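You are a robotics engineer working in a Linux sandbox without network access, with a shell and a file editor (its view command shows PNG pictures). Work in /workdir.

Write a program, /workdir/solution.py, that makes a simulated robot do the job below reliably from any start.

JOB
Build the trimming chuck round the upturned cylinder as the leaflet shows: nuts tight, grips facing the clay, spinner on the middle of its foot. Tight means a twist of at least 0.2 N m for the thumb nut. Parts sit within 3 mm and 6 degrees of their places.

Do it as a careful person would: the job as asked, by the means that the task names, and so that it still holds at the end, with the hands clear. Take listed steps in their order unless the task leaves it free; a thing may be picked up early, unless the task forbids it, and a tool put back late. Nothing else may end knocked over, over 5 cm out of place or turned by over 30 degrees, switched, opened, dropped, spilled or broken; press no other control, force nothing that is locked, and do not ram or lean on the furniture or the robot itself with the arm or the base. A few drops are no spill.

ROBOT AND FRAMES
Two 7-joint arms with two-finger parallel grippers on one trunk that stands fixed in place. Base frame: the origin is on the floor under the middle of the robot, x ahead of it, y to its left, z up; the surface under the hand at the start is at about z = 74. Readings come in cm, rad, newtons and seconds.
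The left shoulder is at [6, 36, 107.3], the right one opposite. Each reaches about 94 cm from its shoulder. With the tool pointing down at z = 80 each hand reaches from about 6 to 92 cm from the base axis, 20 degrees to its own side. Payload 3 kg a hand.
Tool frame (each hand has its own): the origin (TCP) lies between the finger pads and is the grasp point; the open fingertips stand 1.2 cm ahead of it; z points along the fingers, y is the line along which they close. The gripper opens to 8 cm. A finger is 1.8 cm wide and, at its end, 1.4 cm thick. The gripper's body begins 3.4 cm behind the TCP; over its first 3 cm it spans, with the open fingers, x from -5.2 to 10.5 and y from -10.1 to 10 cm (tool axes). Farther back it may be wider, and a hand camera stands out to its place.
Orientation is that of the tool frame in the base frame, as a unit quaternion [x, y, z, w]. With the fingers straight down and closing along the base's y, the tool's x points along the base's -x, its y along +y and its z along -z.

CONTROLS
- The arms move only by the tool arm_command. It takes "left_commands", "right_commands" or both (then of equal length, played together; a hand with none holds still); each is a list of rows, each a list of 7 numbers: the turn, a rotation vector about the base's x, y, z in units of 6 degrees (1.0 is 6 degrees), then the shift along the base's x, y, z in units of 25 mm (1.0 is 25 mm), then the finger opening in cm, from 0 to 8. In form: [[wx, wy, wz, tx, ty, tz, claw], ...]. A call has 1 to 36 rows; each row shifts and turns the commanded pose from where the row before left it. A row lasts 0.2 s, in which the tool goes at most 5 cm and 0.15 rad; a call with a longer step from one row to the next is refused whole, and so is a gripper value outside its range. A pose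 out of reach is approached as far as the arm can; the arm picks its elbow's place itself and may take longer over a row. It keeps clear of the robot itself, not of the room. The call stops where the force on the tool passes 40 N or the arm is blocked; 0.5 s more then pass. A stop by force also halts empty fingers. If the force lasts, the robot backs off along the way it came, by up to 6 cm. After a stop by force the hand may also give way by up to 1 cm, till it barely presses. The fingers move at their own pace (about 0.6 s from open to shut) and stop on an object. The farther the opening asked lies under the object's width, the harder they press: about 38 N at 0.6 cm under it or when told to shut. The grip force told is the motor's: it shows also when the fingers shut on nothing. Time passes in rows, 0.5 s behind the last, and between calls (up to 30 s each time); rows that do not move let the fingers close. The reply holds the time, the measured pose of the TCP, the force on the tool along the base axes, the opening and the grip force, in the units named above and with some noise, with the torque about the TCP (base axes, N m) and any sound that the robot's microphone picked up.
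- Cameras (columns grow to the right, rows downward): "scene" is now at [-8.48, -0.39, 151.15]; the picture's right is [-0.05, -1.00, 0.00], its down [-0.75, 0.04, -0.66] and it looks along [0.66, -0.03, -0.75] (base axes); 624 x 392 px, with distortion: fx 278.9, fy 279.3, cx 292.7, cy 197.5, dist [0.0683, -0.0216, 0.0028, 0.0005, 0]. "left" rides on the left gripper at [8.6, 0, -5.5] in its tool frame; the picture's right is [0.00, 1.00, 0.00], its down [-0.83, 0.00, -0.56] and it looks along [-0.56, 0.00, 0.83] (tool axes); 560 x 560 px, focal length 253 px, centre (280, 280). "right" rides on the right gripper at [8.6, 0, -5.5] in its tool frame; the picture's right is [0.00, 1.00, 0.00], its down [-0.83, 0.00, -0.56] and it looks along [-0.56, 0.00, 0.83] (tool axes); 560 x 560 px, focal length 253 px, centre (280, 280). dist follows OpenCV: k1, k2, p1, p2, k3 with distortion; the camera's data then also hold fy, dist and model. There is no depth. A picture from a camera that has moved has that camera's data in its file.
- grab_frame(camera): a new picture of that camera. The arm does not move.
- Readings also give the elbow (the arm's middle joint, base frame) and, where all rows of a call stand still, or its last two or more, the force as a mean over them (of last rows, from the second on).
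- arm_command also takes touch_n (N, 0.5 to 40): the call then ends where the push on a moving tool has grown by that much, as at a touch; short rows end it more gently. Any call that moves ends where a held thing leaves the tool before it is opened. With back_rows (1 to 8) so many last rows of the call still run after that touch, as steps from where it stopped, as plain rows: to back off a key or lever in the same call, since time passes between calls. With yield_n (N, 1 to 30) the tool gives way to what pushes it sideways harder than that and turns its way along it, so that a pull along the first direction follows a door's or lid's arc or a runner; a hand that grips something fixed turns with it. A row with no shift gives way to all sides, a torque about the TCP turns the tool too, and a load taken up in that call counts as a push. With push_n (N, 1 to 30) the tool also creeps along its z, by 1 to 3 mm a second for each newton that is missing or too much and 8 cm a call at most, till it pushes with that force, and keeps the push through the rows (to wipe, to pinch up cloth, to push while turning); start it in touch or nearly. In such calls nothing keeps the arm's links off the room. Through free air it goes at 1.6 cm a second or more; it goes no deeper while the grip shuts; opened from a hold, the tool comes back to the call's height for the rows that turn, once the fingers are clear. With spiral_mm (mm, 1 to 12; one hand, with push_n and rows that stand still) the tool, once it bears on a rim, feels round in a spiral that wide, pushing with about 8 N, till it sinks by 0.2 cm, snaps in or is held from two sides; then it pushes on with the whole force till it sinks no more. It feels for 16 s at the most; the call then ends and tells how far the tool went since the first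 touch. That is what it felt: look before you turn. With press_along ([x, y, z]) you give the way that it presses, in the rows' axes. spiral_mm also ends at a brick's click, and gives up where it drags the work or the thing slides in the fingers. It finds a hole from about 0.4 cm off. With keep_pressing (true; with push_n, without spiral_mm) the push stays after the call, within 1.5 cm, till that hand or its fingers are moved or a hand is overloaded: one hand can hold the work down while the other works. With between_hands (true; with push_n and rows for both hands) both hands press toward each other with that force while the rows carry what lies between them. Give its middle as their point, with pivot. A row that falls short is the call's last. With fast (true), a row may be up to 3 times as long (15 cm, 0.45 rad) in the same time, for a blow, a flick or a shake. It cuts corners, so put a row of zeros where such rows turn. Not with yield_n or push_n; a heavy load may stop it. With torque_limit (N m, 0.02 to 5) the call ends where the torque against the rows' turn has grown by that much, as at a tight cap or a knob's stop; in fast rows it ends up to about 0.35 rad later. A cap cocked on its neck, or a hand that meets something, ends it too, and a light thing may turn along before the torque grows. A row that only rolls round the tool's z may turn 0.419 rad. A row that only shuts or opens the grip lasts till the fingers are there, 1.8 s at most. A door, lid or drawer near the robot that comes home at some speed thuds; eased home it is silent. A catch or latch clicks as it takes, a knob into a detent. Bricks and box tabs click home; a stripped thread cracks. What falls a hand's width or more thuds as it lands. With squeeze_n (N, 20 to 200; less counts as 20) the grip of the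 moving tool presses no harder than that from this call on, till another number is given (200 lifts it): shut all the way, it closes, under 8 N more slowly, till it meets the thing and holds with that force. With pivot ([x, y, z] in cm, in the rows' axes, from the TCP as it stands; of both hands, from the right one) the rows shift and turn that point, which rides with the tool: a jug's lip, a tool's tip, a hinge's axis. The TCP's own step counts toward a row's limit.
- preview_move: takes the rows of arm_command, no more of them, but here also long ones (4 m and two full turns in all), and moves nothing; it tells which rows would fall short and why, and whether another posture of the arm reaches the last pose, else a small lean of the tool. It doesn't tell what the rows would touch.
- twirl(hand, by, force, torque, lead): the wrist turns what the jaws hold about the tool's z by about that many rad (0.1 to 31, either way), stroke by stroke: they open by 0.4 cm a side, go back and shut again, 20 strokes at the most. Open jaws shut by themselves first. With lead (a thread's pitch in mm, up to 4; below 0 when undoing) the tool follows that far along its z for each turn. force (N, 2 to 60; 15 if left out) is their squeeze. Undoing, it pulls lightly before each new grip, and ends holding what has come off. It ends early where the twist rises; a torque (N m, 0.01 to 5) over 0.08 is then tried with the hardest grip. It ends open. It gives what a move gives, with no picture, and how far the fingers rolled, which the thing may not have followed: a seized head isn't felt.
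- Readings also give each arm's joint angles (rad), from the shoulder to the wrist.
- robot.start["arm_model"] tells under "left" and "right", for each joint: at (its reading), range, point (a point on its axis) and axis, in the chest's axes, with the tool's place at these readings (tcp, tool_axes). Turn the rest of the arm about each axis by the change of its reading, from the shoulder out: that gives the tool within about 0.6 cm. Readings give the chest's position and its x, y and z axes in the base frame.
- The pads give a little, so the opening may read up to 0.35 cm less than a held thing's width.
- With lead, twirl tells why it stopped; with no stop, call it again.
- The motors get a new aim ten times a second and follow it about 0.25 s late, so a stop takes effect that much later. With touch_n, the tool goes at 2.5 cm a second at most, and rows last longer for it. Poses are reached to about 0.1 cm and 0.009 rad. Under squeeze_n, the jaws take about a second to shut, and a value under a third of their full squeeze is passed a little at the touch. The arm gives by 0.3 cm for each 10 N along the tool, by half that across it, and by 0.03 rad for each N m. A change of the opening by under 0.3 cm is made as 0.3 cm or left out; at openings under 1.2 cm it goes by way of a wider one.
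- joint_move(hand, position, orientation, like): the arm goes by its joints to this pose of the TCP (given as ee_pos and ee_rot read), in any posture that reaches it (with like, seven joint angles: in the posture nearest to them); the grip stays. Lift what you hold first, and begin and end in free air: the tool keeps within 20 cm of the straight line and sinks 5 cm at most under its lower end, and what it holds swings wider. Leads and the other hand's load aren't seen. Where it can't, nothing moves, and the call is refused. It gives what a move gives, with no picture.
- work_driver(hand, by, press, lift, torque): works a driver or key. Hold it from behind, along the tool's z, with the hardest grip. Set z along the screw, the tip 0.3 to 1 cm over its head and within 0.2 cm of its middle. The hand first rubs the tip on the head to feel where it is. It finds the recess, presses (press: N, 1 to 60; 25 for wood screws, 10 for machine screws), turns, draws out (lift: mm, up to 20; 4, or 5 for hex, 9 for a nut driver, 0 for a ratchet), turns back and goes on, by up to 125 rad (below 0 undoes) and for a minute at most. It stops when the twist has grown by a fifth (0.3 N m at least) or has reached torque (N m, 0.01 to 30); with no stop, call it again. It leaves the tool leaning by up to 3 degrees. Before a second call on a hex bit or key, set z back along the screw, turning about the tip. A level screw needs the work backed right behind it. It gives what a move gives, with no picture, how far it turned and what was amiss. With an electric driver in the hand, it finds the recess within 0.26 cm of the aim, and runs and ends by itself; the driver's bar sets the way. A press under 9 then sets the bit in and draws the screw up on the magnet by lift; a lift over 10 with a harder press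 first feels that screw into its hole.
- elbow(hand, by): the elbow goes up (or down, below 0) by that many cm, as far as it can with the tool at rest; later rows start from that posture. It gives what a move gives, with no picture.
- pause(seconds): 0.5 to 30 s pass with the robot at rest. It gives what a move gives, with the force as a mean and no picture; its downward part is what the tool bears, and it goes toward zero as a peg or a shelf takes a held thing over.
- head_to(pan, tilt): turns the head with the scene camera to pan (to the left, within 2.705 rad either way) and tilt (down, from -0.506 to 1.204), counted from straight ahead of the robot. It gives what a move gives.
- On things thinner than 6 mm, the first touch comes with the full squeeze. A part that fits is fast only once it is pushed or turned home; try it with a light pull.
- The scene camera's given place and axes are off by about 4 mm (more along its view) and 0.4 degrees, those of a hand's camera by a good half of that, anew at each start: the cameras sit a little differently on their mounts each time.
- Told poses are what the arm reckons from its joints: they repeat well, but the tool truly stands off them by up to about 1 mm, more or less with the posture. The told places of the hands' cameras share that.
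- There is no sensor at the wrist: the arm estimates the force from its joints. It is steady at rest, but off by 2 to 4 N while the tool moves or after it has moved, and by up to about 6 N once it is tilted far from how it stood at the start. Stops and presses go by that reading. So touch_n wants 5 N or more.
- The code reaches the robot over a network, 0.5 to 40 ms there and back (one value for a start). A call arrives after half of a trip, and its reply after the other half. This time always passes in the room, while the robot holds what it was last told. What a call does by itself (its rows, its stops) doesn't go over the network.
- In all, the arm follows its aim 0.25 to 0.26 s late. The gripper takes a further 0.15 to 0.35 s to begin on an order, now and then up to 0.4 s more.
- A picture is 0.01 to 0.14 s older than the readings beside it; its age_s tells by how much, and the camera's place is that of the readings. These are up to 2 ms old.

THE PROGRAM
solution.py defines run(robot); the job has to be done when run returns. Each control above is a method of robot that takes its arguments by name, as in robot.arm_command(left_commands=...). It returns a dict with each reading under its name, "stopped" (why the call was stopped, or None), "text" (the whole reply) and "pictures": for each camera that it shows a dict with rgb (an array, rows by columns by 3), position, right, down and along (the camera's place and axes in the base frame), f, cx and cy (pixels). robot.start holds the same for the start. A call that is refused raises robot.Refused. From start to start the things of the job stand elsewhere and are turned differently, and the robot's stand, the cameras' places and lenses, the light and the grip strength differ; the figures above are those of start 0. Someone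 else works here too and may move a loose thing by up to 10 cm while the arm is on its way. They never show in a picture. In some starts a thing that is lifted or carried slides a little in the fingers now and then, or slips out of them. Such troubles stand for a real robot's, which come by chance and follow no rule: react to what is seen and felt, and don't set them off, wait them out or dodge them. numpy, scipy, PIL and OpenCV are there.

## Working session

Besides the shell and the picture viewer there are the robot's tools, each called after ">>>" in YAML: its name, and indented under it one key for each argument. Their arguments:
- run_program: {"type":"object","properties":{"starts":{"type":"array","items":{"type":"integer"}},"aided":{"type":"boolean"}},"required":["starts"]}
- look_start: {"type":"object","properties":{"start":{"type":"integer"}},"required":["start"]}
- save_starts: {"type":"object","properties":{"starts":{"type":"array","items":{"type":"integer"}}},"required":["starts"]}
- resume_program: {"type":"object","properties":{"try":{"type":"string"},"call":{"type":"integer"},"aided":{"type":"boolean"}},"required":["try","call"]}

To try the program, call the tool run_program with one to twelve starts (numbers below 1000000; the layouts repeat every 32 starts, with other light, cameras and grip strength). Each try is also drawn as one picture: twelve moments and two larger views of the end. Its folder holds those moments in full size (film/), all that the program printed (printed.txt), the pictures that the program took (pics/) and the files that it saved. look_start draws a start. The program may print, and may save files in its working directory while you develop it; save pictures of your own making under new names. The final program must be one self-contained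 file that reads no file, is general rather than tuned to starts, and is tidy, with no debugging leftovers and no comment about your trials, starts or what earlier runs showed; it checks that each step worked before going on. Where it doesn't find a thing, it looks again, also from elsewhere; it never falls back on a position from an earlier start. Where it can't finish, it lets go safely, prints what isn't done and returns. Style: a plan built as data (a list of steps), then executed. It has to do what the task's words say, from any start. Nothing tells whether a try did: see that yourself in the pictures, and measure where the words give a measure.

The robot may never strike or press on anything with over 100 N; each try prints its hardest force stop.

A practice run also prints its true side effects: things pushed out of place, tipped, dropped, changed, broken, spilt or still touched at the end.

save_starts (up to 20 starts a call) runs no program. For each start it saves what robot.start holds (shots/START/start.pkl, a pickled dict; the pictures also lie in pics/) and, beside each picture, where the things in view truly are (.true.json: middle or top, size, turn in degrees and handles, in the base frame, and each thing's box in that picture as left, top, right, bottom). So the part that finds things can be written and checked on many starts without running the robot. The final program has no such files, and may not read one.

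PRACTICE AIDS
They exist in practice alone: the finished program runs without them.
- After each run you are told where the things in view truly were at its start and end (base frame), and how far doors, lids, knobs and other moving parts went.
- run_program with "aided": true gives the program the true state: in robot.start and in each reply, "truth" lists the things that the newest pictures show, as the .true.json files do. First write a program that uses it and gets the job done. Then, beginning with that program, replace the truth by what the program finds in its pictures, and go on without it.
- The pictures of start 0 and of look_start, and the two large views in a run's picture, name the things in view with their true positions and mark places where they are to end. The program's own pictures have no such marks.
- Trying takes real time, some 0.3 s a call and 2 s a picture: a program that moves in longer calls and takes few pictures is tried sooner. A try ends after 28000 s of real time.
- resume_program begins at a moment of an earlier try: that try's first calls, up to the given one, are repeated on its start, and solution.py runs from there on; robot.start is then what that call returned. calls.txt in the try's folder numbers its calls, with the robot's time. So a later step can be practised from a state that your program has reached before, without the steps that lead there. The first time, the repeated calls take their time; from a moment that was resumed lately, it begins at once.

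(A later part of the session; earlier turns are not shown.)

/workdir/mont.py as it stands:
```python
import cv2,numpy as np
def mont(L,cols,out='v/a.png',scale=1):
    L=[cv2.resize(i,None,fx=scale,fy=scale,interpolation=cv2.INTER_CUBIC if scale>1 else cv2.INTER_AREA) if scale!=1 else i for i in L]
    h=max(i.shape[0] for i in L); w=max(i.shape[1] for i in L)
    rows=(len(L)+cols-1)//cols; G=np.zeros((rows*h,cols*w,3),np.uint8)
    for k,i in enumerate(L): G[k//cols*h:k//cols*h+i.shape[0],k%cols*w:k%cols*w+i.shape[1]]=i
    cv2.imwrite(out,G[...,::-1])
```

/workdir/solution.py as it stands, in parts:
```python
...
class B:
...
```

View /workdir/v/a.png

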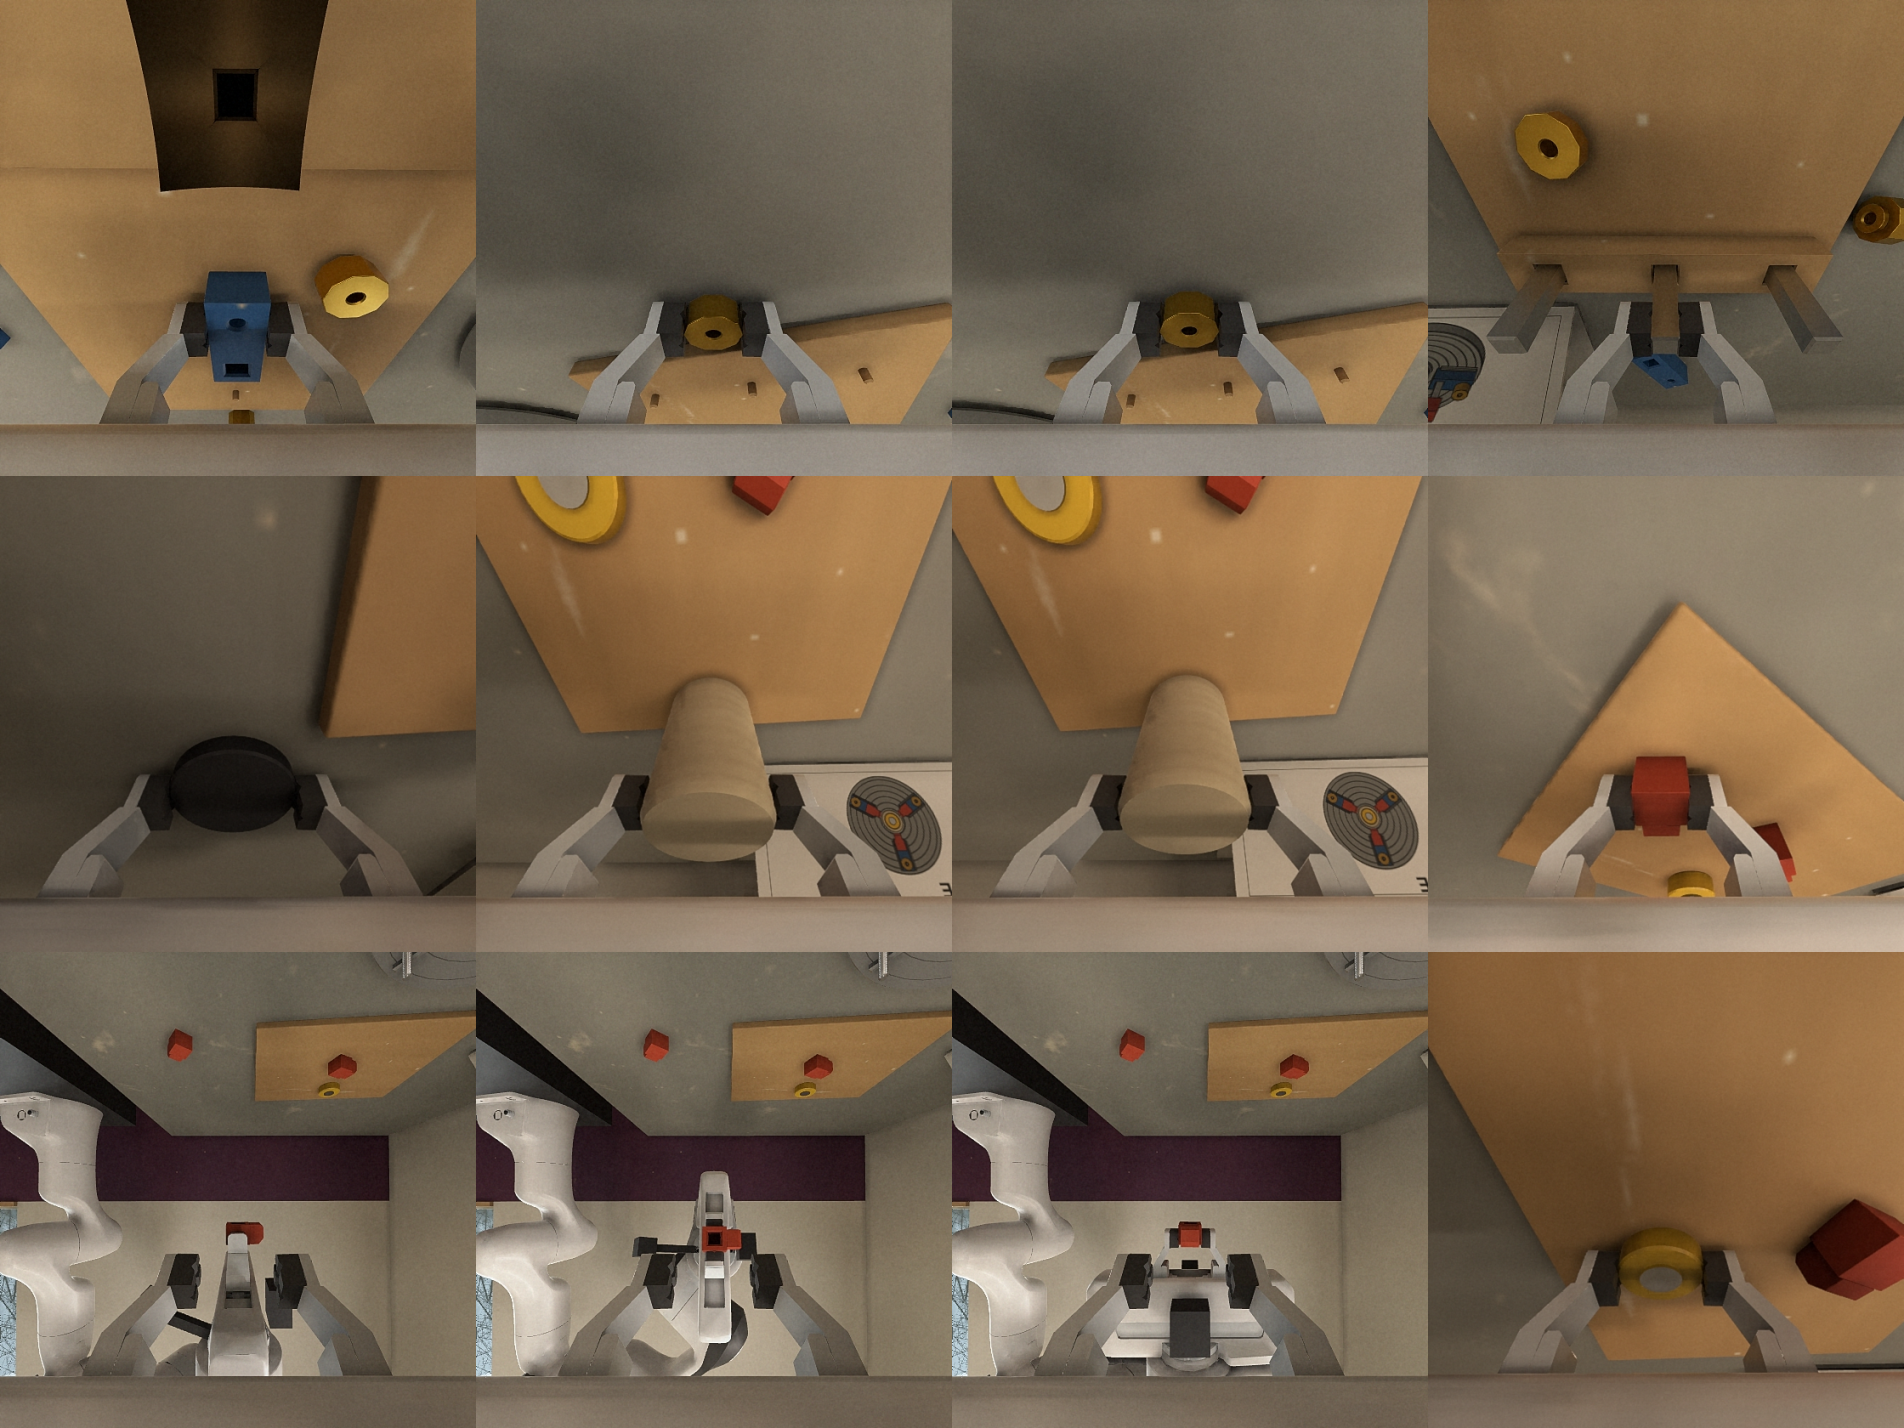

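```bash
cd /workdir && python - <<'E'
import pickle,numpy as np,glob
from scipy.spatial.transform import Rotation as Rot
np.set_printoptions(precision=3,suppress=True,linewidth=200)
for f in sorted(glob.glob('runs/012_*/log.pkl')):
  L=pickle.load(open(f,'rb')); d=pickle.load(open(f'shots/{f[14]}/start.pkl','rb'))
  for h in('left','right'):
    M=[];P=[]
    for l in L:
        if l['cam']!=h: continue
        p=l['pic'];R=Rot.from_quat(l['read'][h+'_ee_rot']).as_matrix()
        M.append(Rot.from_matrix(R.T@np.array([p['right'],p['down'],p['along']]).T@np.array([[0,-.8268,-.5625],[1,0,0],[0,-.5625,.8268]]).T).as_rotvec(degrees=True));P.append(R.T@(p['position']-l['read'][h+'_ee_pos']))
    p=d['pictures'][h];R=Rot.from_quat(d[h+'_ee_rot']).as_matrix()
    print(f[5:15],h,np.mean(P,0),np.std(P,0),np.mean(M,0),np.std(M,0),'start',R.T@(p['position']-d[h+'_ee_pos']))
print(L[5]['read']['text'])
E
```

```text
012_start0 left [ 8.564 -0.003 -5.455] [0.015 0.017 0.023] [-0.026  0.019  0.017] [0.041 0.047 0.05 ] start [ 8.559 -0.02  -5.447]
012_start0 right [ 8.599 -0.034 -5.474] [0.023 0.031 0.016] [-0.013 -0.005 -0.012] [0.043 0.043 0.043] start [ 8.59 -0.06 -5.48]
012_start1 left [ 8.561 -0.017 -5.459] [0.016 0.018 0.016] [-0.042  0.04  -0.06 ] [0.046 0.056 0.046] start [ 8.56  -0.003 -5.45 ]
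012_start1 right [ 8.59  -0.074 -5.48 ] [0.046 0.038 0.019] [-0.055  0.001 -0.07 ] [0.038 0.049 0.04 ] start [ 8.56 -0.08 -5.48]
012_start3 left [ 8.624 -0.005 -5.418] [0.012 0.02  0.018] [ 0.006 -0.081  0.069] [0.077 0.05  0.051] start [ 8.61  -0.013 -5.41 ]
012_start3 right [ 8.617  0.009 -5.481] [0.021 0.039 0.017] [ 0.039 -0.075  0.073] [0.076 0.067 0.039] start [ 8.63  -0.031 -5.49 ]
012_start4 left [ 8.569  0.008 -5.454] [0.015 0.018 0.013] [-0.01  -0.1    0.003] [0.072 0.052 0.039] start [ 8.57  0.   -5.44]
012_start4 right [ 8.584  0.07  -5.481] [0.059 0.027 0.017] [ 0.001 -0.08  -0.006] [0.071 0.07  0.05 ] start [ 8.631  0.097 -5.503]
012_start5 left [ 8.573  0.002 -5.448] [0.018 0.022 0.02 ] [ 0.02  -0.007 -0.035] [0.035 0.043 0.044] start [ 8.58   0.037 -5.46 ]
012_start5 right [ 8.594  0.076 -5.479] [0.049 0.031 0.016] [ 0.041 -0.004 -0.008] [0.045 0.052 0.047] start [ 8.609  0.07  -5.467]
012_start7 left [ 8.568  0.01  -5.454] [0.011 0.02  0.015] [ 0.002  0.02  -0.035] [0.037 0.044 0.058] start [ 8.56  0.03 -5.45]
012_start7 right [ 8.559  0.056 -5.479] [0.031 0.023 0.017] [-0.008  0.004 -0.042] [0.033 0.038 0.055] start [ 8.601  0.077 -5.453]
t: 13.8
left_ee_pos: [70.78, 4.85, 88.45]
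left_ee_rot: [0.74, 0.669, 0.027, 0.064]
left_wrist_force: [-0.4, 0.1, 0.1]
left_ft_torque: [-0.1, 0.02, -0.18]
left_gripper_width: 8.0
left_finger_force: 0.0
left_joint angles: [0.185, 0.696, 0.309, 1.618, -0.29, 0.731, -1.058]
left_elbow: [31.4, 28.7, 126.49]
right_ee_pos: [38.0, -47.98, 105.99]
right_ee_rot: [-0.001, 1.0, 0.0, -0.001]
right_wrist_force: [-0.1, -2.4, -0.3]
right_ft_torque: [0.33, -0.04, -0.09]
right_gripper_width: 8.0
right_finger_force: 0.0
right_joint angles: [-0.143, -0.656, -0.202, 2.704, -0.14, 1.089, -0.241]
right_elbow: [-6.98, -35.81, 137.28]
left joints allow a turn about the tool's z of: [2.967, -3.665]
chest position: [-0.01, 0.0, 107.3]
chest axes: [[1.0, 0.0, 0.0], [0.0, 1.0, 0.0], [0.0, 0.0, 1.0]]
head pan, tilt: [-0.002, 0.798]
```

```bash
cd /workdir && python - <<'E'
import pickle,numpy as np,glob
from scipy.spatial.transform import Rotation as Rot
np.set_printoptions(precision=3,suppress=True,linewidth=200)
for f in ['runs/012_start4/log.pkl','runs/012_start1/log.pkl']:
  L=pickle.load(open(f,'rb'))
  for h in('right',):
    for l in L:
        if l['cam']!=h: continue
        p=l['pic'];R=Rot.from_quat(l['read'][h+'_ee_rot']).as_matrix()
        Rc=np.array([p['right'],p['down'],p['along']]).T@np.array([[0,-.8268,-.5625],[1,0,0],[0,-.5625,.8268]]).T
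        print(l['read'][h+'_ee_pos'],np.round(Rot.from_matrix(Rc@np.diag([-1,1,-1])).as_euler('ZYX',degrees=True)),p['position']-Rc@[8.57,0,-5.46]-l['read'][h+'_ee_pos'],Rot.from_matrix(Rc@R.T).as_rotvec(degrees=True),l['read']['chest position'],l['read']['chest axes'][0])
E
```

```text
[45.94, -34.96, 102.02] [ 0. -0. -0.] [-0.028  0.095  0.023] [-0.024 -0.135  0.046] [-0.01, -0.02, 107.28] [1.0, 0.0001, 0.0]
[45.92, -5.03, 102.02] [ 0. -0. -0.] [-0.025  0.088  0.047] [-0.024 -0.161 -0.05 ] [-0.0, -0.01, 107.28] [1.0, 0.0001, -0.0001]
[69.97, -8.06, 100.04] [ 0. -0.  0.] [-0.056  0.083  0.045] [ 0.018 -0.148 -0.043] [-0.01, -0.02, 107.28] [1.0, 0.0, 0.0]
[71.92, -35.01, 100.05] [ 0. -0.  0.] [-0.055  0.09   0.019] [ 0.049 -0.172  0.038] [-0.01, -0.02, 107.28] [1.0, -0.0001, 0.0]
[65.45, 13.01, 90.61] [40. -0. -0.] [-0.023  0.071  0.024] [ 0.006 -0.12  -0.04 ] [-0.01, -0.01, 107.28] [1.0, 0.0001, -0.0001]
[64.23, 11.88, 88.46] [-31.  -3.   8.] [-0.041  0.074  0.021] [ 0.074 -0.144  0.101] [-0.01, -0.02, 107.28] [1.0, 0.0, 0.0]
[61.81, 9.96, 89.71] [ 40. -20.  -0.] [-0.045  0.067  0.037] [-0.021 -0.055  0.022] [-0.02, -0.02, 107.28] [1.0, 0.0, 0.0]
[64.23, 11.88, 88.43] [110.  -3.  -8.] [-0.043  0.084 -0.009] [-0.096 -0.099 -0.089] [-0.0, -0.02, 107.28] [1.0, 0.0, 0.0]
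[40.97, -21.02, 86.01] [-7. -0. -0.] [-0.045  0.094  0.051] [ 0.021 -0.056  0.026] [-0.0, -0.02, 107.28] [1.0, -0.0001, -0.0001]
[40.97, -21.0, 85.98] [53.  0. -0.] [-0.043  0.109  0.032] [-0.064 -0.091 -0.032] [-0.01, -0.02, 107.28] [1.0, 0.0, 0.0]
[56.93, -13.1, 86.43] [-6. -0. -0.] [-0.038  0.088  0.064] [ 0.028 -0.047  0.031] [-0.01, -0.02, 107.28] [1.0, 0.0001, 0.0]
[57.0, -13.17, 86.45] [54. -0.  0.] [-0.019  0.095  0.029] [ 0.023 -0.05   0.051] [-0.01, -0.02, 107.28] [1.0, 0.0, 0.0]
[58.89, -1.86, 86.7] [ 3. -0. -0.] [-0.015  0.045  0.048] [ 0.029 -0.03  -0.034] [-0.02, -0.02, 107.28] [1.0, 0.0001, 0.0001]
[58.96, -2.06, 86.58] [63.  0. -0.] [-0.02   0.103  0.044] [ 0.053 -0.131  0.006] [-0.01, -0.02, 107.28] [1.0, 0.0, 0.0]
[66.39, -32.32, 86.01] [-27.  -0.   0.] [-0.033  0.077  0.033] [ 0.007 -0.176  0.075] [-0.01, -0.03, 107.28] [1.0, -0.0001, 0.0001]
[66.39, -32.35, 85.99] [34.  0. -0.] [-0.009  0.077  0.01 ] [ 0.037 -0.106  0.04 ] [-0.01, -0.02, 107.28] [1.0, 0.0, 0.0]
[66.44, -18.39, 86.57] [-14.  -0.   1.] [-0.047  0.053  0.039] [ 0.085 -0.158  0.045] [-0.01, -0.02, 107.28] [1.0, 0.0001, 0.0]
[66.51, -18.41, 86.6] [46.  0.  0.] [-0.035  0.066  0.04 ] [-0.055 -0.106 -0.006] [-0.01, -0.02, 107.28] [1.0, 0.0, 0.0]
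[84.83, -18.64, 90.58] [-18.  -7.   5.] [-0.065  0.088  0.019] [ 0.036 -0.152 -0.016] [-0.01, -0.02, 107.28] [1.0, 0.0001, 0.0]
[84.86, -18.65, 90.59] [43. -7. -4.] [-0.052  0.092  0.045] [ 0.055 -0.05  -0.09 ] [-0.01, -0.02, 107.28] [1.0, 0.0, 0.0]
[45.98, -35.03, 101.96] [ 0.  0. -0.] [ 0.007 -0.086  0.037] [0.113 0.025 0.093] [-0.0, 0.0, 107.29] [1.0, 0.0002, 0.0]
[45.97, -4.97, 102.05] [0. 0. 0.] [-0.024 -0.104  0.034] [0.137 0.041 0.085] [-0.0, 0.0, 107.29] [1.0, 0.0001, 0.0001]
[69.99, -8.07, 99.93] [0. 0. 0.] [-0.018 -0.082  0.028] [ 0.048 -0.032  0.091] [0.01, -0.01, 107.29] [1.0, 0.0, 0.0]
[72.03, -35.0, 99.98] [ 0. -0.  0.] [-0.029 -0.073  0.001] [ 0.061 -0.008  0.072] [-0.0, 0.0, 107.29] [1.0, -0.0001, 0.0]
[70.27, 4.05, 90.58] [32.  0.  0.] [-0.014 -0.064  0.019] [0.028 0.002 0.062] [-0.0, 0.01, 107.29] [1.0, 0.0002, 0.0]
[68.89, 3.11, 88.56] [-38.  -3.   7.] [-0.003 -0.081  0.013] [ 0.052 -0.06   0.148] [-0.0, 0.0, 107.29] [1.0, 0.0, 0.0]
[66.27, 1.49, 89.79] [ 32. -20.  -0.] [-0.003 -0.041  0.017] [0.035 0.024 0.135] [-0.0, 0.01, 107.29] [1.0, 0.0, 0.0]
[68.86, 3.1, 88.57] [102.  -3.  -7.] [-0.036 -0.109  0.007] [0.084 0.035 0.054] [-0.0, 0.0, 107.29] [1.0, 0.0, 0.0]
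[55.58, -39.55, 85.51] [-34.   0.   0.] [ 0.001 -0.062 -0.005] [ 0.039 -0.023  0.073] [-0.0, 0.0, 107.29] [1.0, -0.0001, 0.0]
[55.57, -39.56, 85.48] [26.  0. -0.] [-0.011 -0.081  0.013] [ 0.015 -0.015  0.038] [-0.0, 0.0, 107.29] [1.0, 0.0, 0.0]
[62.62, -27.43, 93.11] [-22.  -0.  -0.] [-0.024 -0.09  -0.01 ] [0.05  0.003 0.083] [-0.0, 0.0, 107.29] [1.0, 0.0001, 0.0]
[62.6, -27.52, 93.14] [39.  0. -0.] [-0.028 -0.08   0.038] [ 0.042 -0.059  0.005] [-0.0, 0.0, 107.29] [1.0, 0.0, 0.0]
[70.91, -35.14, 86.57] [-29.   0.  -0.] [-0.009 -0.085  0.004] [ 0.052 -0.006  0.12 ] [-0.0, 0.0, 107.29] [1.0, 0.0, 0.0]
[70.92, -35.16, 86.54] [31.  0.  0.] [-0.054 -0.073 -0.025] [-0.022  0.085  0.096] [-0.0, 0.0, 107.29] [1.0, 0.0, 0.0]
[71.43, -28.41, 86.61] [-24.   0.   0.] [-0.021 -0.085  0.031] [0.04  0.02  0.118] [-0.0, 0.01, 107.29] [1.0, 0.0001, 0.0]
[71.42, -28.41, 86.61] [37. -0.  0.] [-0.002 -0.077  0.03 ] [ 0.083 -0.012  0.088] [-0.0, 0.0, 107.29] [1.0, 0.0, 0.0]
[75.52, -35.38, 86.5] [-30.  -0.   0.] [ 0.002 -0.101  0.024] [0.06  0.059 0.016] [-0.0, 0.0, 107.29] [1.0, 0.0, 0.0]
[75.51, -35.33, 86.49] [31. -0. -0.] [-0.012 -0.078  0.023] [ 0.061 -0.022  0.046] [-0.0, 0.0, 107.29] [1.0, 0.0, 0.0]
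[77.49, -11.9, 86.48] [-11.  -0.   0.] [-0.02  -0.035  0.04 ] [0.129 0.06  0.022] [-0.0, 0.0, 107.29] [1.0, 0.0001, 0.0]
[77.47, -11.94, 86.51] [49.  0. -0.] [-0.03  -0.066  0.058] [ 0.089  0.046 -0.002] [0.01, 0.0, 107.29] [1.0, 0.0, -0.0001]
```

```bash
cd /workdir
cat > src/10_geometry.py <<'E'
"""Build the trimming chuck round the upturned cylinder, in the order of the leaflet.

The hand cameras find every part by fitting its shape to the edges in their pictures.  Each
step of PLAN then takes a part (by way of the table if it has to be turned over or handed to
the other arm), measures how it sits in the fingers, sets it in by touch and looks whether it
is home.  Lengths are in cm and angles in degrees; poses are 4 x 4 matrices.
"""
import copy
import itertools
from collections import namedtuple

import cv2
import numpy as np
from scipy.ndimage import maximum_filter
from scipy.spatial import ConvexHull
from scipy.spatial.transform import Rotation

# ------------------------------------------------------------------------------- geometry

X, Y, Z = np.eye(3)


def turn(axis, degrees):
    return Rotation.from_rotvec(np.radians(degrees) * np.asarray(axis, float)).as_matrix()


def rotvec(R):
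    return Rotation.from_matrix(R).as_rotvec(degrees=True)


def spin(vector):
    return Rotation.from_rotvec(vector, degrees=True).as_matrix()


def pose(R=np.eye(3), p=(0, 0, 0)):
    T = np.eye(4)
    T[:3, :3], T[:3, 3] = R, p
    return T


def inverse(T):
    return pose(T[:3, :3].T, -T[:3, :3].T @ T[:3, 3])


def shifted(T, by):
    return pose(T[:3, :3], T[:3, 3] + by)


def between(A, B, share):
    R = spin(share * rotvec(B[:3, :3] @ A[:3, :3].T)) @ A[:3, :3]
    return pose(R, A[:3, 3] + share * (B[:3, 3] - A[:3, 3]))


def apart(A, B):
    """Distance and angle between two poses."""
    return norm(A[:3, 3] - B[:3, 3]), norm(rotvec(A[:3, :3] @ B[:3, :3].T))


def apply(T, points):
    return np.asarray(points) @ T[:3, :3].T + T[:3, 3]


def norm(v):
    return np.linalg.norm(v, axis=-1)


def unit(v):
    return v / np.maximum(norm(v), 1e-9)[..., None]


def angle(a, b):
    return np.degrees(np.arccos(np.clip(unit(a) @ unit(b), -1, 1)))


def bearing(v):
    return np.degrees(np.arctan2(v[1], v[0]))


def wrap(degrees, period=360):
    return (degrees + period / 2) % period - period / 2


def align(a, b):
    """The least rotation that takes direction a to direction b."""
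    return turn(unit(np.cross(a, b)), angle(a, b))


def lattice(*axes):
    return np.stack(np.meshgrid(*axes, indexing='ij'), -1).reshape(-1, len(axes)).astype(float)


def span(half, step):
    return np.arange(-round(half / step), round(half / step) + 1) * step


def circle(radius, z, sides=36, x=0.0, phase=0.0):
    a = np.radians(phase) + np.arange(sides) * 2 * np.pi / sides
    return np.c_[x + radius * np.cos(a), radius * np.sin(a), np.full(sides, z)]


def square(side, z, x=0.0):
    return circle(side / np.sqrt(2), z, 4, x, 45)


class Solid:
    """The convex hull of some points."""

    def __init__(self, *points):
        points = np.vstack(points)
        hull = ConvexHull(points)
        self.corners = points[hull.vertices]
        self.planes = np.unique(hull.equations.round(5), axis=0)
        self.centre = (self.corners.min(0) + self.corners.max(0)) / 2
        self.radius = norm(self.corners - self.centre).max()
        normals = hull.equations[:, :3]
        self.edges = [(*points[np.intersect1d(hull.simplices[i], hull.simplices[j])], normals[i], normals[j])
                      for i, near in enumerate(hull.neighbors) for j in near
                      if j > i and normals[i] @ normals[j] < 0.99999]
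        self.facets = list(zip(points[hull.simplices], normals))

    def at(self, T):
        """A copy in pose T, good for distances and sight lines."""
        other = copy.copy(self)
        normals = self.planes[:, :3] @ T[:3, :3].T
        other.planes = np.c_[normals, self.planes[:, 3] - normals @ T[:3, 3]]
        other.corners, other.centre = apply(T, self.corners), apply(T, self.centre)
        return other

    def distance(self, points):
        return (points @ self.planes[:, :3].T + self.planes[:, 3]).max(-1)

    def hides(self, eye, points, grown=0.0):
        """Which sight lines from the eye to the points pass through this solid."""
        gap = self.planes[:, :3] @ eye + self.planes[:, 3] - grown
        rate = (points - eye) @ self.planes[:, :3].T
        t = -gap / np.where(np.abs(rate) < 1e-9, 1e-9, rate)
        enter = np.where(rate <= -1e-9, t, 0).max(1)
        leave = np.where(rate > -1e-9, t, 1).min(1)
        return np.maximum(enter, 0) < np.minimum(leave, 1)

    def surface(self, step):
        """Points about a step apart all over the solid, with their normals."""
        rows = []
        for (a, b, c), normal in self.facets:
            n = int(1.5 * max(norm(b - a), norm(c - a), norm(c - b)) / step) + 1
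            uv = lattice(range(n + 1), range(n + 1)) / n
            points = a + uv[uv.sum(1) < 1.001] @ [b - a, c - a]
            rows.append(np.c_[points, np.tile(normal, (len(points), 1))])
        rows = np.vstack([np.c_[self.corners, unit(self.corners - self.centre)]] + rows)
        return rows[np.unique((rows[:, :3] / step).round(), axis=0, return_index=True)[1]]


def box(xs, ys, zs):
    return Solid(lattice(xs, ys, zs))


def prism(radius, low, high, sides=36, x=0.0, phase=0.0):
    return Solid(circle(radius, low, sides, x, phase), circle(radius, high, sides, x, phase))


SMOOTH, CREASE, HOLE, PATCH, LINE = range(5)


class Shape:
    """What a thing looks like: convex solids, a colour, and marks on its level faces.

    A mark is (outline, sort, side): a dark HOLE, a PATCH of another colour or a thin dark LINE,
    on a face that looks up (side 1) or down (side -1).
    """

    def __init__(self, solids, colour=None, marks=(), step=0.25):
        self.solids, self.colour = solids, colour
        self.corners = np.vstack([s.corners for s in solids])
        self.radius = norm(self.corners).max()
        lines = [(a, b, n, m, n + m, SMOOTH if n @ m > 0.9 else CREASE) for s in solids for a, b, n, m in s.edges]
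        for outline, sort, side in marks:
            lines += [(a, b, side * Z, side * Z, (a + b) / 2 - outline.mean(0), sort)
                      for a, b in zip(outline, np.roll(outline, 1, 0))]
        rows = []
        for a, b, n, m, out, sort in lines:
            count = max(1, round(norm(b - a) / step))
            rows += [np.r_[a + (b - a) * (k + 0.5) / count, unit(b - a), n, m, unit(out), norm(b - a) / count, sort]
                     for k in range(count)]
        rows = np.array(rows)
        rows = rows[self.distance(rows[:, :3] + 0.03 * rows[:, 12:15] + 0.01 * rows[:, 6:9]) > 0]
        self.rim, self.vectors = rows[:, :3], rows[:, 3:15].reshape(-1, 4, 3)
        self.length, self.sort = rows[:, 15], rows[:, 16].astype(int)
        skin = np.vstack([s.surface(1.6 * step) for s in solids])
        skin = skin[self.distance(skin[:, :3] + 0.03 * skin[:, 3:]) > 0]
        self.skin, self.normals = skin[:, :3], skin[:, 3:]

    def distance(self, points):
        return np.min([s.distance(points) for s in self.solids], 0)

    def at(self, T):
        return [s.at(T) for s in self.solids]


E
cat > src/20_things.py <<'E'
# ------------------------------------------------------------- the things and the gripper

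TABLE = 74.0
BOARD_HEIGHT = 0.9
PLATE_HEIGHT, PLATE_RADIUS = 2.19, 11.5
STUD_RADIUS, STUD_HEIGHT = 9.4, 3.0
WAYS = (0, 120, -120)


def plate_shape():
    """The chuck plate; its origin is the middle of its top and x runs through a stud."""
    way = [prism(0.3, 0, STUD_HEIGHT, 20, STUD_RADIUS)]
    way += [box((4.5, 10.7), (side * 1.38, side * 1.88), (0, 0.38)) for side in (1, -1)]
    solids = [prism(PLATE_RADIUS, -PLATE_HEIGHT, 0, 48)]
    solids += [Solid(s.corners @ turn(Z, a).T) for a in WAYS for s in way]
    rings = [(circle(r, 0, 90), LINE, 1) for r in (4.485, 5.985, 7.48, 8.976, 10.471)]
    return Shape(solids, 'steel', rings, step=0.5)


PLATE = plate_shape()
BOARD = Shape([box((-13.5, 13.5), (-10.5, 10.5), (-BOARD_HEIGHT, 0))], 'wood', step=1.0)
RACK = Shape([box((8.7, 11.3), (-8, 8), (0, 1.8))], 'wood', step=0.5)
PEGS = box((-9.9, -9.1), (-7, 7), (0, 0.9))
ROD_SLOTS = [pose(p=(10, y, 3)) for y in (-6.5, 0, 6.5)]
LEAFLET = Shape([Solid(lattice((-6, 6), (-18, 18), [0]), lattice([0], (-18, 18), [26.6]))], step=1.5)

SLIDER = Shape([box((-3.4, 3.4), (-1.3, 1.3), (-0.9, 0.9))], 'blue',
               [(circle(0.42, 0.9, 12, 2.0), HOLE, 1), (square(1.5, 0.9, -2.0), HOLE, 1),
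                (circle(0.14, 0.9, 6, 3.05), PATCH, 1),
                (circle(0.42, -0.9, 12, 2.0), HOLE, -1), (square(1.28, -0.9, -2.0), HOLE, -1)])
NUT = Shape([prism(1.3, -0.35, 0.7, 10), prism(0.8, -0.7, -0.35, 24)], 'yellow',
            [(circle(0.33, 0.7, 12), HOLE, 1), (circle(0.33, -0.7, 12), HOLE, -1)], step=0.2)
CUSHION = Shape([prism(2.9, -0.5, 0.5)], 'black')
ROD = Shape([box((-0.6, 0.6), (-0.6, 0.6), (-3, 3))], step=0.2)
CYLINDER = Shape([prism(2.7, -4.25, 4.25)], 'clay', [(circle(2.2, -4.25, 30), HOLE, -1)], step=0.4)
GRIP = Shape([box((-0.5, 1.9), (-1.2, 1.2), (-1, 1)),
              Solid(lattice((-0.5, -1.4), (-1, 1), (-0.9, 0.9)), lattice([-1.9], (-1, 1), (-0.4, 0.4)))], 'red',
             [(square(1.5, -1, 0.7), HOLE, -1)], step=0.2)
SPINNER = Shape([prism(1.9, -0.7, 0.5), prism(0.9, 0.5, 0.7, 24)], 'yellow')

CAMERA_MOUNT = pose(turn(Y, -34.23) @ turn(Z, 90), (8.57, 0, -5.46))
FINGER = [box((-0.9, 0.9), (0, 1.4), (-0.9, 1.2)),
          Solid(lattice((-0.9, 0.9), (0.7, 1.6), [-0.6]), lattice((-1.1, 1.1), (1.2, 2.8), [-3.4]))]
PALM = Solid(lattice((-1.9, 1.9), (-10.1, 10.1), [-3.4]), lattice((-3.2, 3.2), (-10.3, 10.3), [-10]))


def finger_solids(width):
    return [s.at(pose(R) @ pose(p=width / 2 * Y)) for s in FINGER for R in (np.eye(3), turn(Z, 180))]


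E
cat > src/30_vision.py <<'E'
# --------------------------------------------------------------------------------- vision

def ramp(value, low, high):
    return np.clip((value - low) / (high - low), 0, 1)


# Colour classes from a = log(red / green), b = log(blue / green) and log brightness, all
# counted from the grey of the table.
COLOURS = {
    'blue': lambda a, b, light: ramp(b - a, 0.25, 0.55),
    'red': lambda a, b, light: ramp(a + 0.2 * np.minimum(b + 0.3, 0), 0.35, 0.6),
    'yellow': lambda a, b, light: ramp(-b - 1.5 * a, 0.1, 0.25) * ramp(-b, 0.05, 0.2),
    'wood': lambda a, b, light: ramp(-b, 0.14, 0.22) * ramp(-b, 0.6, 0.45) * ramp(a, 0.5, 0.35),
    'clay': lambda a, b, light: ramp(a - b, 0.07, 0.13) * ramp(a - b, 0.46, 0.36),
    'black': lambda a, b, light: ramp(light, -0.25, -0.5) * ramp(b, 0, 0.05) * ramp(b - a, 0.35, 0.22),
    'steel': lambda a, b, light: ramp(b - a, 0.03, 0.07) * ramp(b - a, 0.35, 0.22),
    'purple': lambda a, b, light: ramp(np.minimum(a, b), 0.15, 0.3),
    None: lambda a, b, light: 0 * a,
}


class Camera:
    """What is learnt about a hand camera: its colour cast and how it truly sits on its mount."""

    def __init__(self):
        self.mount = np.eye(4)
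        self.casts = []


class View:
    """One picture of a hand camera, with the pose of the tool that took it."""

    def __init__(self, picture, camera, width):
        axes = np.c_[picture['right'], picture['down'], picture['along']]
        self.told = pose(Rotation.from_matrix(axes).as_matrix(), picture['position'])
        self.tool = self.told @ inverse(CAMERA_MOUNT)
        self.camera = camera
        self.f, self.middle = picture['f'], np.array([picture['cx'], picture['cy']]) - 0.5
        self.rgb = cv2.GaussianBlur(picture['rgb'].astype(np.float32), (0, 0), 0.6)
        self.hand = [s.at(self.tool) for s in finger_solids(width) + [PALM]]
        self.maps = {}
        camera.casts.append(np.median(self.chroma()[:330:4, ::4, :2], (0, 1)))

    @property
    def frame(self):
        return self.told @ self.camera.mount

    @property
    def eye(self):
        return self.frame[:3, 3]

    def chroma(self):
        log = np.log(cv2.GaussianBlur(self.rgb, (0, 0), 0.5) + 4)
        light = log[..., 1] - np.median(log[:330:4, ::4, 1])
        return np.dstack([log[..., 0] - log[..., 1], log[..., 2] - log[..., 1], light])

    def colour(self, name):
        if name not in self.maps:
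            a, b, light = np.moveaxis(self.chroma(), 2, 0)
            cast = np.median(self.camera.casts[:6], 0)
            self.maps[name] = COLOURS[name](a - cast[0], b - cast[1], light).astype(np.float32)
        return self.maps[name]

    def edges(self, spread):
        """Edge strength in eight directions, spread over so many pixels."""
        if spread not in self.maps:
            log = np.log(cv2.GaussianBlur(self.rgb, (0, 0), 0.7) + 20)
            gx, gy = (cv2.Sobel(log, cv2.CV_32F, *order, scale=1 / 8) for order in ((1, 0), (0, 1)))
            xx, xy, yy = (gx * gx).mean(2), (gx * gy).mean(2), (gy * gy).mean(2)
            size, way = np.sqrt(xx + yy), np.arctan2(2 * xy, xx - yy)
            strength = size ** 2 / (size ** 2 + 0.025 ** 2)
            disc = cv2.getStructuringElement(cv2.MORPH_ELLIPSE, (2 * spread + 1,) * 2)
            self.maps[spread] = np.array([
                cv2.dilate((255 * strength * ramp(np.cos(way - k * np.pi / 4), 0.5, 0.9)).astype(np.uint8), disc)
                for k in range(8)])
        return self.maps[spread]

    def project(self, points):
        local = apply(inverse(self.frame), points)
        depth = np.maximum(local[..., 2], 0.01)
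        return local[..., :2] / depth[..., None] * self.f + self.middle, depth

    def inside(self, pixels):
        return ((pixels > 4) & (pixels < 2 * self.middle - 4)).all(-1)

    def sees(self, points, screens=()):
        """Which points lie in the picture with neither the hand nor a screen before them."""
        seen, eye = self.inside(self.project(points)[0]), self.eye
        middle = points.mean(0)
        size, ray = norm(points - middle).max(), middle - eye
        for solid in itertools.chain(self.hand, screens):
            nearest = eye + ray * np.clip((solid.centre - eye) @ ray / (ray @ ray), 0, 1)
            if norm(solid.centre - nearest) < solid.radius + size:
                seen &= ~solid.hides(eye, points + 0.12 * unit(eye - points), 0.03)
        return seen

    def sample(self, image, pixels):
        pixels = np.clip(pixels, -9, 2000).astype(np.float32)
        return cv2.remap(image, pixels, None, cv2.INTER_LINEAR, borderMode=cv2.BORDER_REPLICATE)


Trace = namedtuple('Trace', 'points pixels normal pull sort outline weight')


def trace(shape, T, view, screens=()):
    """The edge points that a shape in pose T shows in a view.

    normal points across the edge in the picture; pull is the shift along it per cm of motion.
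    """
    eye, points = view.eye, apply(T, shape.rim)
    along, one, two, out = np.moveaxis(shape.vectors @ T[:3, :3].T, 1, 0)
    ray = unit(eye - points)
    facing = np.sort([(one * ray).sum(1), (two * ray).sum(1)], 0)
    outline = (facing[0] <= 0) & (facing[1] > 0) & (shape.sort <= CREASE)
    keep = outline | (shape.sort == CREASE) & (facing[0] > 0.1) | (shape.sort > CREASE) & (facing[0] > 0.25)
    plane = np.cross(ray, along)
    visible_length = shape.length * norm(plane)
    plane = unit(plane) * np.sign((plane * out).sum(1))[:, None]
    keep[keep] = view.sees(points[keep], screens) if keep.any() else False
    if len(shape.solids) > 1:
        for solid in shape.at(T):
            keep[keep] = ~solid.hides(eye, points[keep] + 0.03 * (ray + plane)[keep], -0.01)
            some = keep & outline
            outline[some] = ~solid.hides(eye, points[some] + 0.1 * plane[some] - 30 * ray[some], -0.01)
    pixels, depth = view.project(points[keep])
    across = (plane[keep] @ view.frame[:3, :3])[:, :2]
    pull = plane[keep] * (view.f / depth / np.maximum(norm(across), 0.1))[:, None]
    weight = np.minimum(visible_length[keep] * view.f / depth / 5, 1)
    return Trace(points[keep], pixels, unit(across), pull, shape.sort[keep], outline[keep], weight)


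def measure(shape, view, edge, reach):
    """Offset in pixels of the likeliest edge within reach of each traced point, and how clear it is."""
    steps = span(reach + 2, 0.5)
    across = edge.pixels[:, None] + steps[:, None] * edge.normal[:, None]
    along = edge.normal[:, None, ::-1] * [1, -1]
    strip = sum(view.sample(view.rgb, across + k * along) for k in (-1.2, 0, 1.2)) / 3
    strip /= strip.mean((1, 2), keepdims=True) + 20
    slope = strip[:, 5:-3] - strip[:, 3:-5]
    size = np.sqrt((slope ** 2).mean(2))
    grey = strip.mean(2)
    line = edge.sort == LINE
    size[line] = np.maximum((grey[:, :-8] + grey[:, 8:]) / 2 - grey[:, 4:-4], 0)[line]
    trust = np.ones_like(size)
    hole = edge.sort == HOLE
    trust[hole] = np.where(slope.mean(2) > 0, 1, 0.25)[hole]
    if shape.colour not in (None, 'steel'):
        tint = view.sample(view.colour(shape.colour), across)
        inner, outer = tint[:, :-8], tint[:, 8:]
        trust[edge.outline] = (0.3 + 0.4 * inner + 0.3 * np.maximum(inner - outer, 0))[edge.outline]
    steps = steps[4:-4]
    peak = np.zeros(size.shape, bool)
    peak[:, 1:-1] = (size[:, 1:-1] >= size[:, :-2]) & (size[:, 1:-1] > size[:, 2:])
    merit = peak * trust * size / (size + 0.06) * np.exp(-(steps / reach) ** 2)
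    rows, best = np.arange(len(size)), merit.argmax(1).clip(1, len(steps) - 2)
    before, top, after = (size[rows, best + k] for k in (-1, 0, 1))
    offset = steps[best] + 0.25 * np.clip((before - after) / (before - 2 * top + after - 1e-9), -1, 1)
    return offset, peak[rows, best] * trust[rows, best] * top ** 2 / (top ** 2 + 0.02 ** 2)


def sightings(shape, T, views, screens, slack):
    """Per view: the traced edges, their measured offsets and their weights in a fit."""
    for view in views:
        edge = trace(shape, T, view, screens)
        if len(edge.points) > 5:
            reach = np.clip(slack * np.median(norm(edge.pull)), 2, 14)
            offset, clear = measure(shape, view, edge, reach)
            yield view, edge, offset, edge.weight * clear, reach


FREE = (1, 1, 1, 15, 15, 15)
LEVEL = (1, 1, 0.02, 0.2, 0.2, 15)


def fit(shape, T, views, screens=(), sigma=FREE, axes=np.eye(3), slack=0.5):
    """Refine a pose.  sigma says how far it may be off along and about the given axes."""
    start, change = T, np.zeros(7)
    prior = np.diag(1 / np.r_[sigma, 0.25] ** 2)
    for share in (1, 1, 0.7, 0.5, 0.3, 0.15, 0, 0):
        rows = []
        for _, edge, offset, weight, reach in sightings(shape, T, views, screens, share * slack):
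            lever = np.cross(edge.points - T[:3, 3], edge.pull) * np.radians(1)
            rows.append(np.c_[edge.pull @ axes, lever @ axes, edge.outline, offset - change[6] * edge.outline,
                              weight, np.full(len(offset), reach)])
        if not rows:
            break
        J, offset, weight, reach = np.split(np.vstack(rows), [7, 8, 9], 1)
        step = np.zeros(7)
        for tolerance in (0.6, 0.4, 0.25):
            robust = weight / (1 + ((offset - J @ step[:, None]) / (tolerance * reach)) ** 2) ** 2 / (0.4 * reach) ** 2
            step = np.linalg.solve(J.T @ (robust * J) + prior, (J.T @ (robust * offset))[:, 0] - prior @ change)
        change += step
        T = pose(spin(axes @ change[3:6]) @ start[:3, :3], start[:3, 3] + axes @ change[:3])
    return T


def match(shape, T, views, screens=()):
    """How well the pictures bear out a pose: about 1 if they do, 0 or less if not; None if unseen."""
    gain = outline = tint = tinted = 0.0
    for view, edge, offset, weight, _ in sightings(shape, T, views, screens, 0):
        doubt = np.where(edge.outline | (edge.sort > CREASE), 0.35, 0.15)
        gain += (weight * np.exp(-(offset / 1.1) ** 2) - doubt * edge.weight).sum()
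        outline += edge.weight[edge.outline].sum()
        skin = apply(T, shape.skin)
        skin = skin[((shape.normals @ T[:3, :3].T) * unit(view.eye - skin)).sum(1) > 0.2]
        skin = skin[view.sees(skin, screens)]
        if len(skin):
            tint += view.sample(view.colour(shape.colour), view.project(skin)[0][:, None]).mean() * weight.sum()
            tinted += weight.sum()
    if outline < 4:
        return None
    lacking = max(0, 0.7 - tint / (tinted + 1e-6)) if shape.colour not in (None, 'steel') else 0
    return gain / outline - lacking


def sweep(shape, R, centres, views, screens=(), slack=0.2):
    """A quick, rough match for one orientation at many places near each other."""
    middle = centres.mean(0)
    total, count = np.zeros(len(centres)), 1e-6
    for view in views:
        edge = trace(shape, pose(R, middle), view, screens)
        if len(edge.points) < 6:
            continue
        some = np.random.default_rng(0).permutation(len(edge.points))[:90]
        edge = Trace(*(field[some] for field in edge))
        spread = int(np.clip(round(slack * np.median(norm(edge.pull))), 1, 4))
        pixels = view.project(centres[:, None] - middle + edge.points)[0]
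        column, row = np.moveaxis(pixels.round().astype(int).clip(0, len(view.rgb) - 1), 2, 0)
        way = np.round(np.arctan2(edge.normal[:, 1], edge.normal[:, 0]) / (np.pi / 8)).astype(int) % 8
        value = view.edges(spread)[way, row, column] / 255
        if shape.colour:
            inner, outer = (view.sample(view.colour(shape.colour), pixels + side * (spread + 1) * edge.normal)
                            for side in (-1, 1))
            value += edge.outline * (inner - 0.7 * outer)
        total += (value - 0.3) @ edge.weight
        count += edge.weight[edge.outline].sum()
    return total / count


def colour_map(colour, points, views, screens=()):
    """How much each point is of a colour, over all views that show it; nearer views count more."""
    total, count = np.zeros(len(points)), np.full(len(points), 1e-9)
    for view in views:
        pixels, depth = view.project(points)
        column, row = pixels.round().astype(int).clip(0, len(view.rgb) - 1).T
        weight = view.sees(points, screens) / norm(points - view.eye) ** 4
        total += weight * view.colour(colour)[row, column]
        count += weight
    return total / count


def calibrate(camera, plate, views):
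    """Find how a camera sits on its mount, from views of the plate's rings.  Returns the plate's pose."""
    change = np.zeros(9)
    prior = np.diag(1 / np.array([0.3, 0.3, 0.3, 0.3, 0.3, 0.3, 1, 1, 0.06]) ** 2)
    camera.mount, start = np.eye(4), plate
    for slack in (0.5, 0.5, 0.4, 0.3, 0.2, 0.1, 0, 0):
        rows = []
        for view, edge, offset, weight, reach in sightings(PLATE, plate, views, (), slack):
            R = view.frame[:3, :3]
            lever = np.cross(edge.points - view.eye, edge.pull) * np.radians(1)
            rows.append(np.c_[-edge.pull @ R, -lever @ R, edge.pull, offset, weight * (edge.sort == LINE),
                              np.full(len(offset), reach)])
        J, offset, weight, reach = np.split(np.vstack(rows), [9, 10, 11], 1)
        step = np.zeros(9)
        for tolerance in (0.8, 0.4, 0.25):
            robust = weight / (1 + ((offset - J @ step[:, None]) / (tolerance * reach)) ** 2) ** 2 / (0.6 * reach) ** 2
            step = np.linalg.solve(J.T @ (robust * J) + prior, (J.T @ (robust * offset))[:, 0] - prior @ change)
        change += step
        camera.mount, plate = pose(spin(change[3:6]), change[:3]), shifted(start, change[6:])
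    return plate


E
cat > dev.py <<'E'
import glob,pickle,json,time,sys,os
for f in sorted(glob.glob('/workdir/src/[0-8]*.py')): exec(compile(open(f).read(),f,'exec'))
from mont import mont
np.set_printoptions(precision=2,suppress=True,linewidth=200)
def load(path):
    L=pickle.load(open(path,'rb')); cams={'left':Camera(),'right':Camera()}
    for l in L: l['view']=View(l['pic'],cams[l['cam']],l['read'][l['cam']+'_gripper_width'])
    return L,cams
def truth(L): return list({(t['name'],tuple(t['centre'])):t for l in L for t in l['truth']}.values())
def draw(view,items,centre=None,r=None,size=400,screens=(),meas=True):
    if centre is None: c=np.array([279.5,279.5]); r=280
    else:
        c,z=view.project(np.array(centre)); r=r*view.f/z
    k=size/(2*r); M=np.array([[k,0,size/2-k*c[0]],[0,k,size/2-k*c[1]]])
    im=cv2.warpAffine(view.rgb,M,(size,size),flags=cv2.INTER_CUBIC).clip(0,255).astype(np.uint8)
    for shape,T in items:
        e=trace(shape,T,view,screens)
        if len(e.points)==0: continue
        for p,o,s in zip(e.pixels,e.outline,e.sort):
            q=(M[:,:2]@p+M[:,2])*16; cv2.circle(im,(int(q[0]),int(q[1])),14,(0,255,0) if o else (255,0,255) if s>1 else (0,255,255),-1,cv2.LINE_AA,4)
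    return im
def label(im,t): cv2.putText(im,t,(3,14),0,.45,(255,255,255),1,cv2.LINE_AA); return im
SH=dict(slider=SLIDER,nut=NUT,rod=ROD,grip=GRIP,spinner=SPINNER,cushion=CUSHION,cyl=CYLINDER)
def kind_of(n): return ([k for k in SH if k in n]+[None])[0]
E
cat > t1.py <<'E'
t0=__import__('time').time()
exec(open('dev.py').read())
print('import',time.time()-t0,len(PLATE.rim),len(SLIDER.rim),len(NUT.rim),len(CYLINDER.rim),len(CYLINDER.skin))
out=[];M={}
for s in (0,1,3,4,5,7):
    L,cams=load(f'runs/012_start{s}/log.pkl'); t=[t for t in truth(L) if 'plate' in t['name']][0]
    for h in cams:
        V=[l['view'] for l in L if l['cam']==h and l['tag']=='plate']
        t0=time.time()
        P=pose(turn(Z,t['yaw']+90),t['centre'][:2]+[TABLE+PLATE_HEIGHT])
        P=calibrate(cams[h],P,V); M[s,h]=cams[h].mount
        P2=fit(PLATE,P,V,sigma=LEVEL,slack=.2)
        print(s,h,cams[h].mount[:3,3],rotvec(cams[h].mount[:3,:3]),P[:3,3]-t['centre'],P2[:3,3]-P[:3,3],rotvec(P2[:3,:3]),t['yaw']+90,round(match(PLATE,P2,V),2),round(time.time()-t0,1))
        print('     ',*[np.r_[(Q:=fit(PLATE,P2,[v],sigma=(1,1,.1,.2,.2,5),slack=.15))[:3,3]-P2[:3,3],rotvec(Q[:3,:3]@P2[:3,:3].T)[2]] for v in V])
    out.append(draw(V[0],[(PLATE,P2)],P2[:3,3],14,600))
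pickle.dump(M,open('mounts.pkl','wb'))
mont(out,3)
E
python t1.py
```

```text
import 0.9595136642456055 1500 250 226 858 554
0 left [-0.05 -0.15 -0.39] [ 0.03 -0.12  0.  ] [ 0.07 -0.05 -0.34] [-0.   -0.   -0.01] [-0.01 -0.13 -3.11] -3.0 1.61 0.5
      [-0.    0.   -0.01  0.52] [ 0.01 -0.   -0.02  0.05] [ 0.01 -0.03 -0.02 -0.09] [ 0.01  0.01 -0.02 -0.14]
0 right [-0.05  0.02  0.05] [ 0.1  -0.05 -0.2 ] [-0.01  0.02 -0.38] [ 0.   -0.   -0.01] [ 0.11 -0.   -3.39] -3.0 1.89 0.6
      [ 0.01  0.   -0.04 -0.15] [-0.   -0.   -0.02 -0.46] [ 0.    0.01  0.01 -0.07] [-0.   -0.    0.    0.21]
1 left [-0.1   0.07 -0.3 ] [-0.02 -0.04 -0.19] [-0.03  0.06 -0.46] [-0.   -0.   -0.01] [ 0.04 -0.11  1.83] 2.0 1.78 0.6
      [-0.   -0.   -0.02 -0.66] [ 0.   -0.   -0.   -0.25] [ 0.    0.   -0.02  0.14] [ 0.    0.   -0.01  0.17]
1 right [-0.14  0.1   0.56] [ 0.05  0.04 -0.12] [-0.   -0.07 -0.35] [ 0. -0. -0.] [ 0.07 -0.04  1.97] 2.0 1.63 0.5
      [ 0.01  0.   -0.01  0.53] [-0.01 -0.01 -0.01 -0.63] [-0.    0.02  0.01 -0.02] [-0.01 -0.   -0.01  0.2 ]
3 left [-0.02  0.34 -0.01] [ 0.15  0.05 -0.01] [ 0.05  0.03 -0.39] [-0.   -0.   -0.01] [ 0.02 -0.1   3.67] 4.0 2.07 0.5
      [-0.   -0.02  0.   -0.18] [ 0.    0.01 -0.01  0.07] [ 0.   -0.02  0.    0.14] [-0.01  0.01 -0.01  0.05]
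3 right [ 0.03 -0.09 -0.17] [-0.11 -0.1   0.19] [-0.03 -0.04 -0.35] [-0.    0.   -0.01] [-0.05 -0.1   3.47] 4.0 2.33 0.6
      [ 0.   -0.01 -0.01 -0.09] [-0.    0.    0.01 -0.09] [ 0.    0.    0.01 -0.08] [ 0.    0.   -0.03  0.36]
4 left [ 0.03 -0.01  0.27] [ 0.17 -0.11  0.06] [-0.01 -0.04 -0.42] [-0.   -0.   -0.01] [ 0.07 -0.12 -0.34] 0.0 1.71 0.5
      [ 0.    0.01 -0.01 -0.37] [-0.   -0.   -0.02  0.22] [ 0.   -0.01 -0.01  0.04] [-0.    0.    0.   -0.38]
4 right [0.11 0.06 0.1 ] [0.25 0.1  0.05] [-0.08  0.1  -0.46] [-0.    0.   -0.01] [ 0.04 -0.16 -0.35] 0.0 1.92 0.5
      [ 0.01 -0.   -0.   -0.35] [ 0.   -0.01 -0.01  0.09] [-0.02  0.01  0.01  0.21] [ 0.01  0.01 -0.04  0.02]
5 left [ 0.02 -0.11 -0.25] [-0.03 -0.1   0.16] [ 0.04 -0.05 -0.42] [-0.    0.   -0.01] [-0.07 -0.07  4.85] 5.0 1.95 0.6
      [ 0.    0.   -0.02 -0.1 ] [ 0.   -0.   -0.01 -0.15] [-0.   -0.01 -0.01  0.16] [ 0.    0.   -0.01 -0.23]
5 right [-0.    0.22 -0.13] [ 0.11  0.25 -0.03] [-0.03  0.04 -0.43] [-0.01  0.   -0.01] [-0.11 -0.23  5.27] 5.0 2.01 0.6
      [ 0.02 -0.03 -0.02 -0.18] [ 0.   -0.01 -0.    0.2 ] [-0.03  0.06 -0.01  0.2 ] [ 0.    0.01 -0.01  0.3 ]
7 left [-0.12  0.03 -0.25] [-0.01  0.4   0.  ] [-0.01 -0.04 -0.45] [-0.   -0.   -0.01] [ 0.04 -0.08 -3.82] -4.0 2.27 0.5
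      [-0.   -0.01 -0.02 -0.03] [ 0.01 -0.   -0.03  0.17] [ 0.01  0.01 -0.02  0.08] [-0.01  0.    0.03 -0.07]
7 right [ 0.06 -0.04 -0.04] [ 0.05  0.02 -0.09] [ 0.02 -0.02 -0.44] [-0.    0.   -0.01] [-0.01 -0.   -3.52] -4.0 2.28 0.5
      [ 0.02 -0.01  0.02 -0.12] [-0.01  0.   -0.02 -0.02] [ 0.01  0.   -0.01 -0.08] [-0.   -0.01  0.01  0.34]
```

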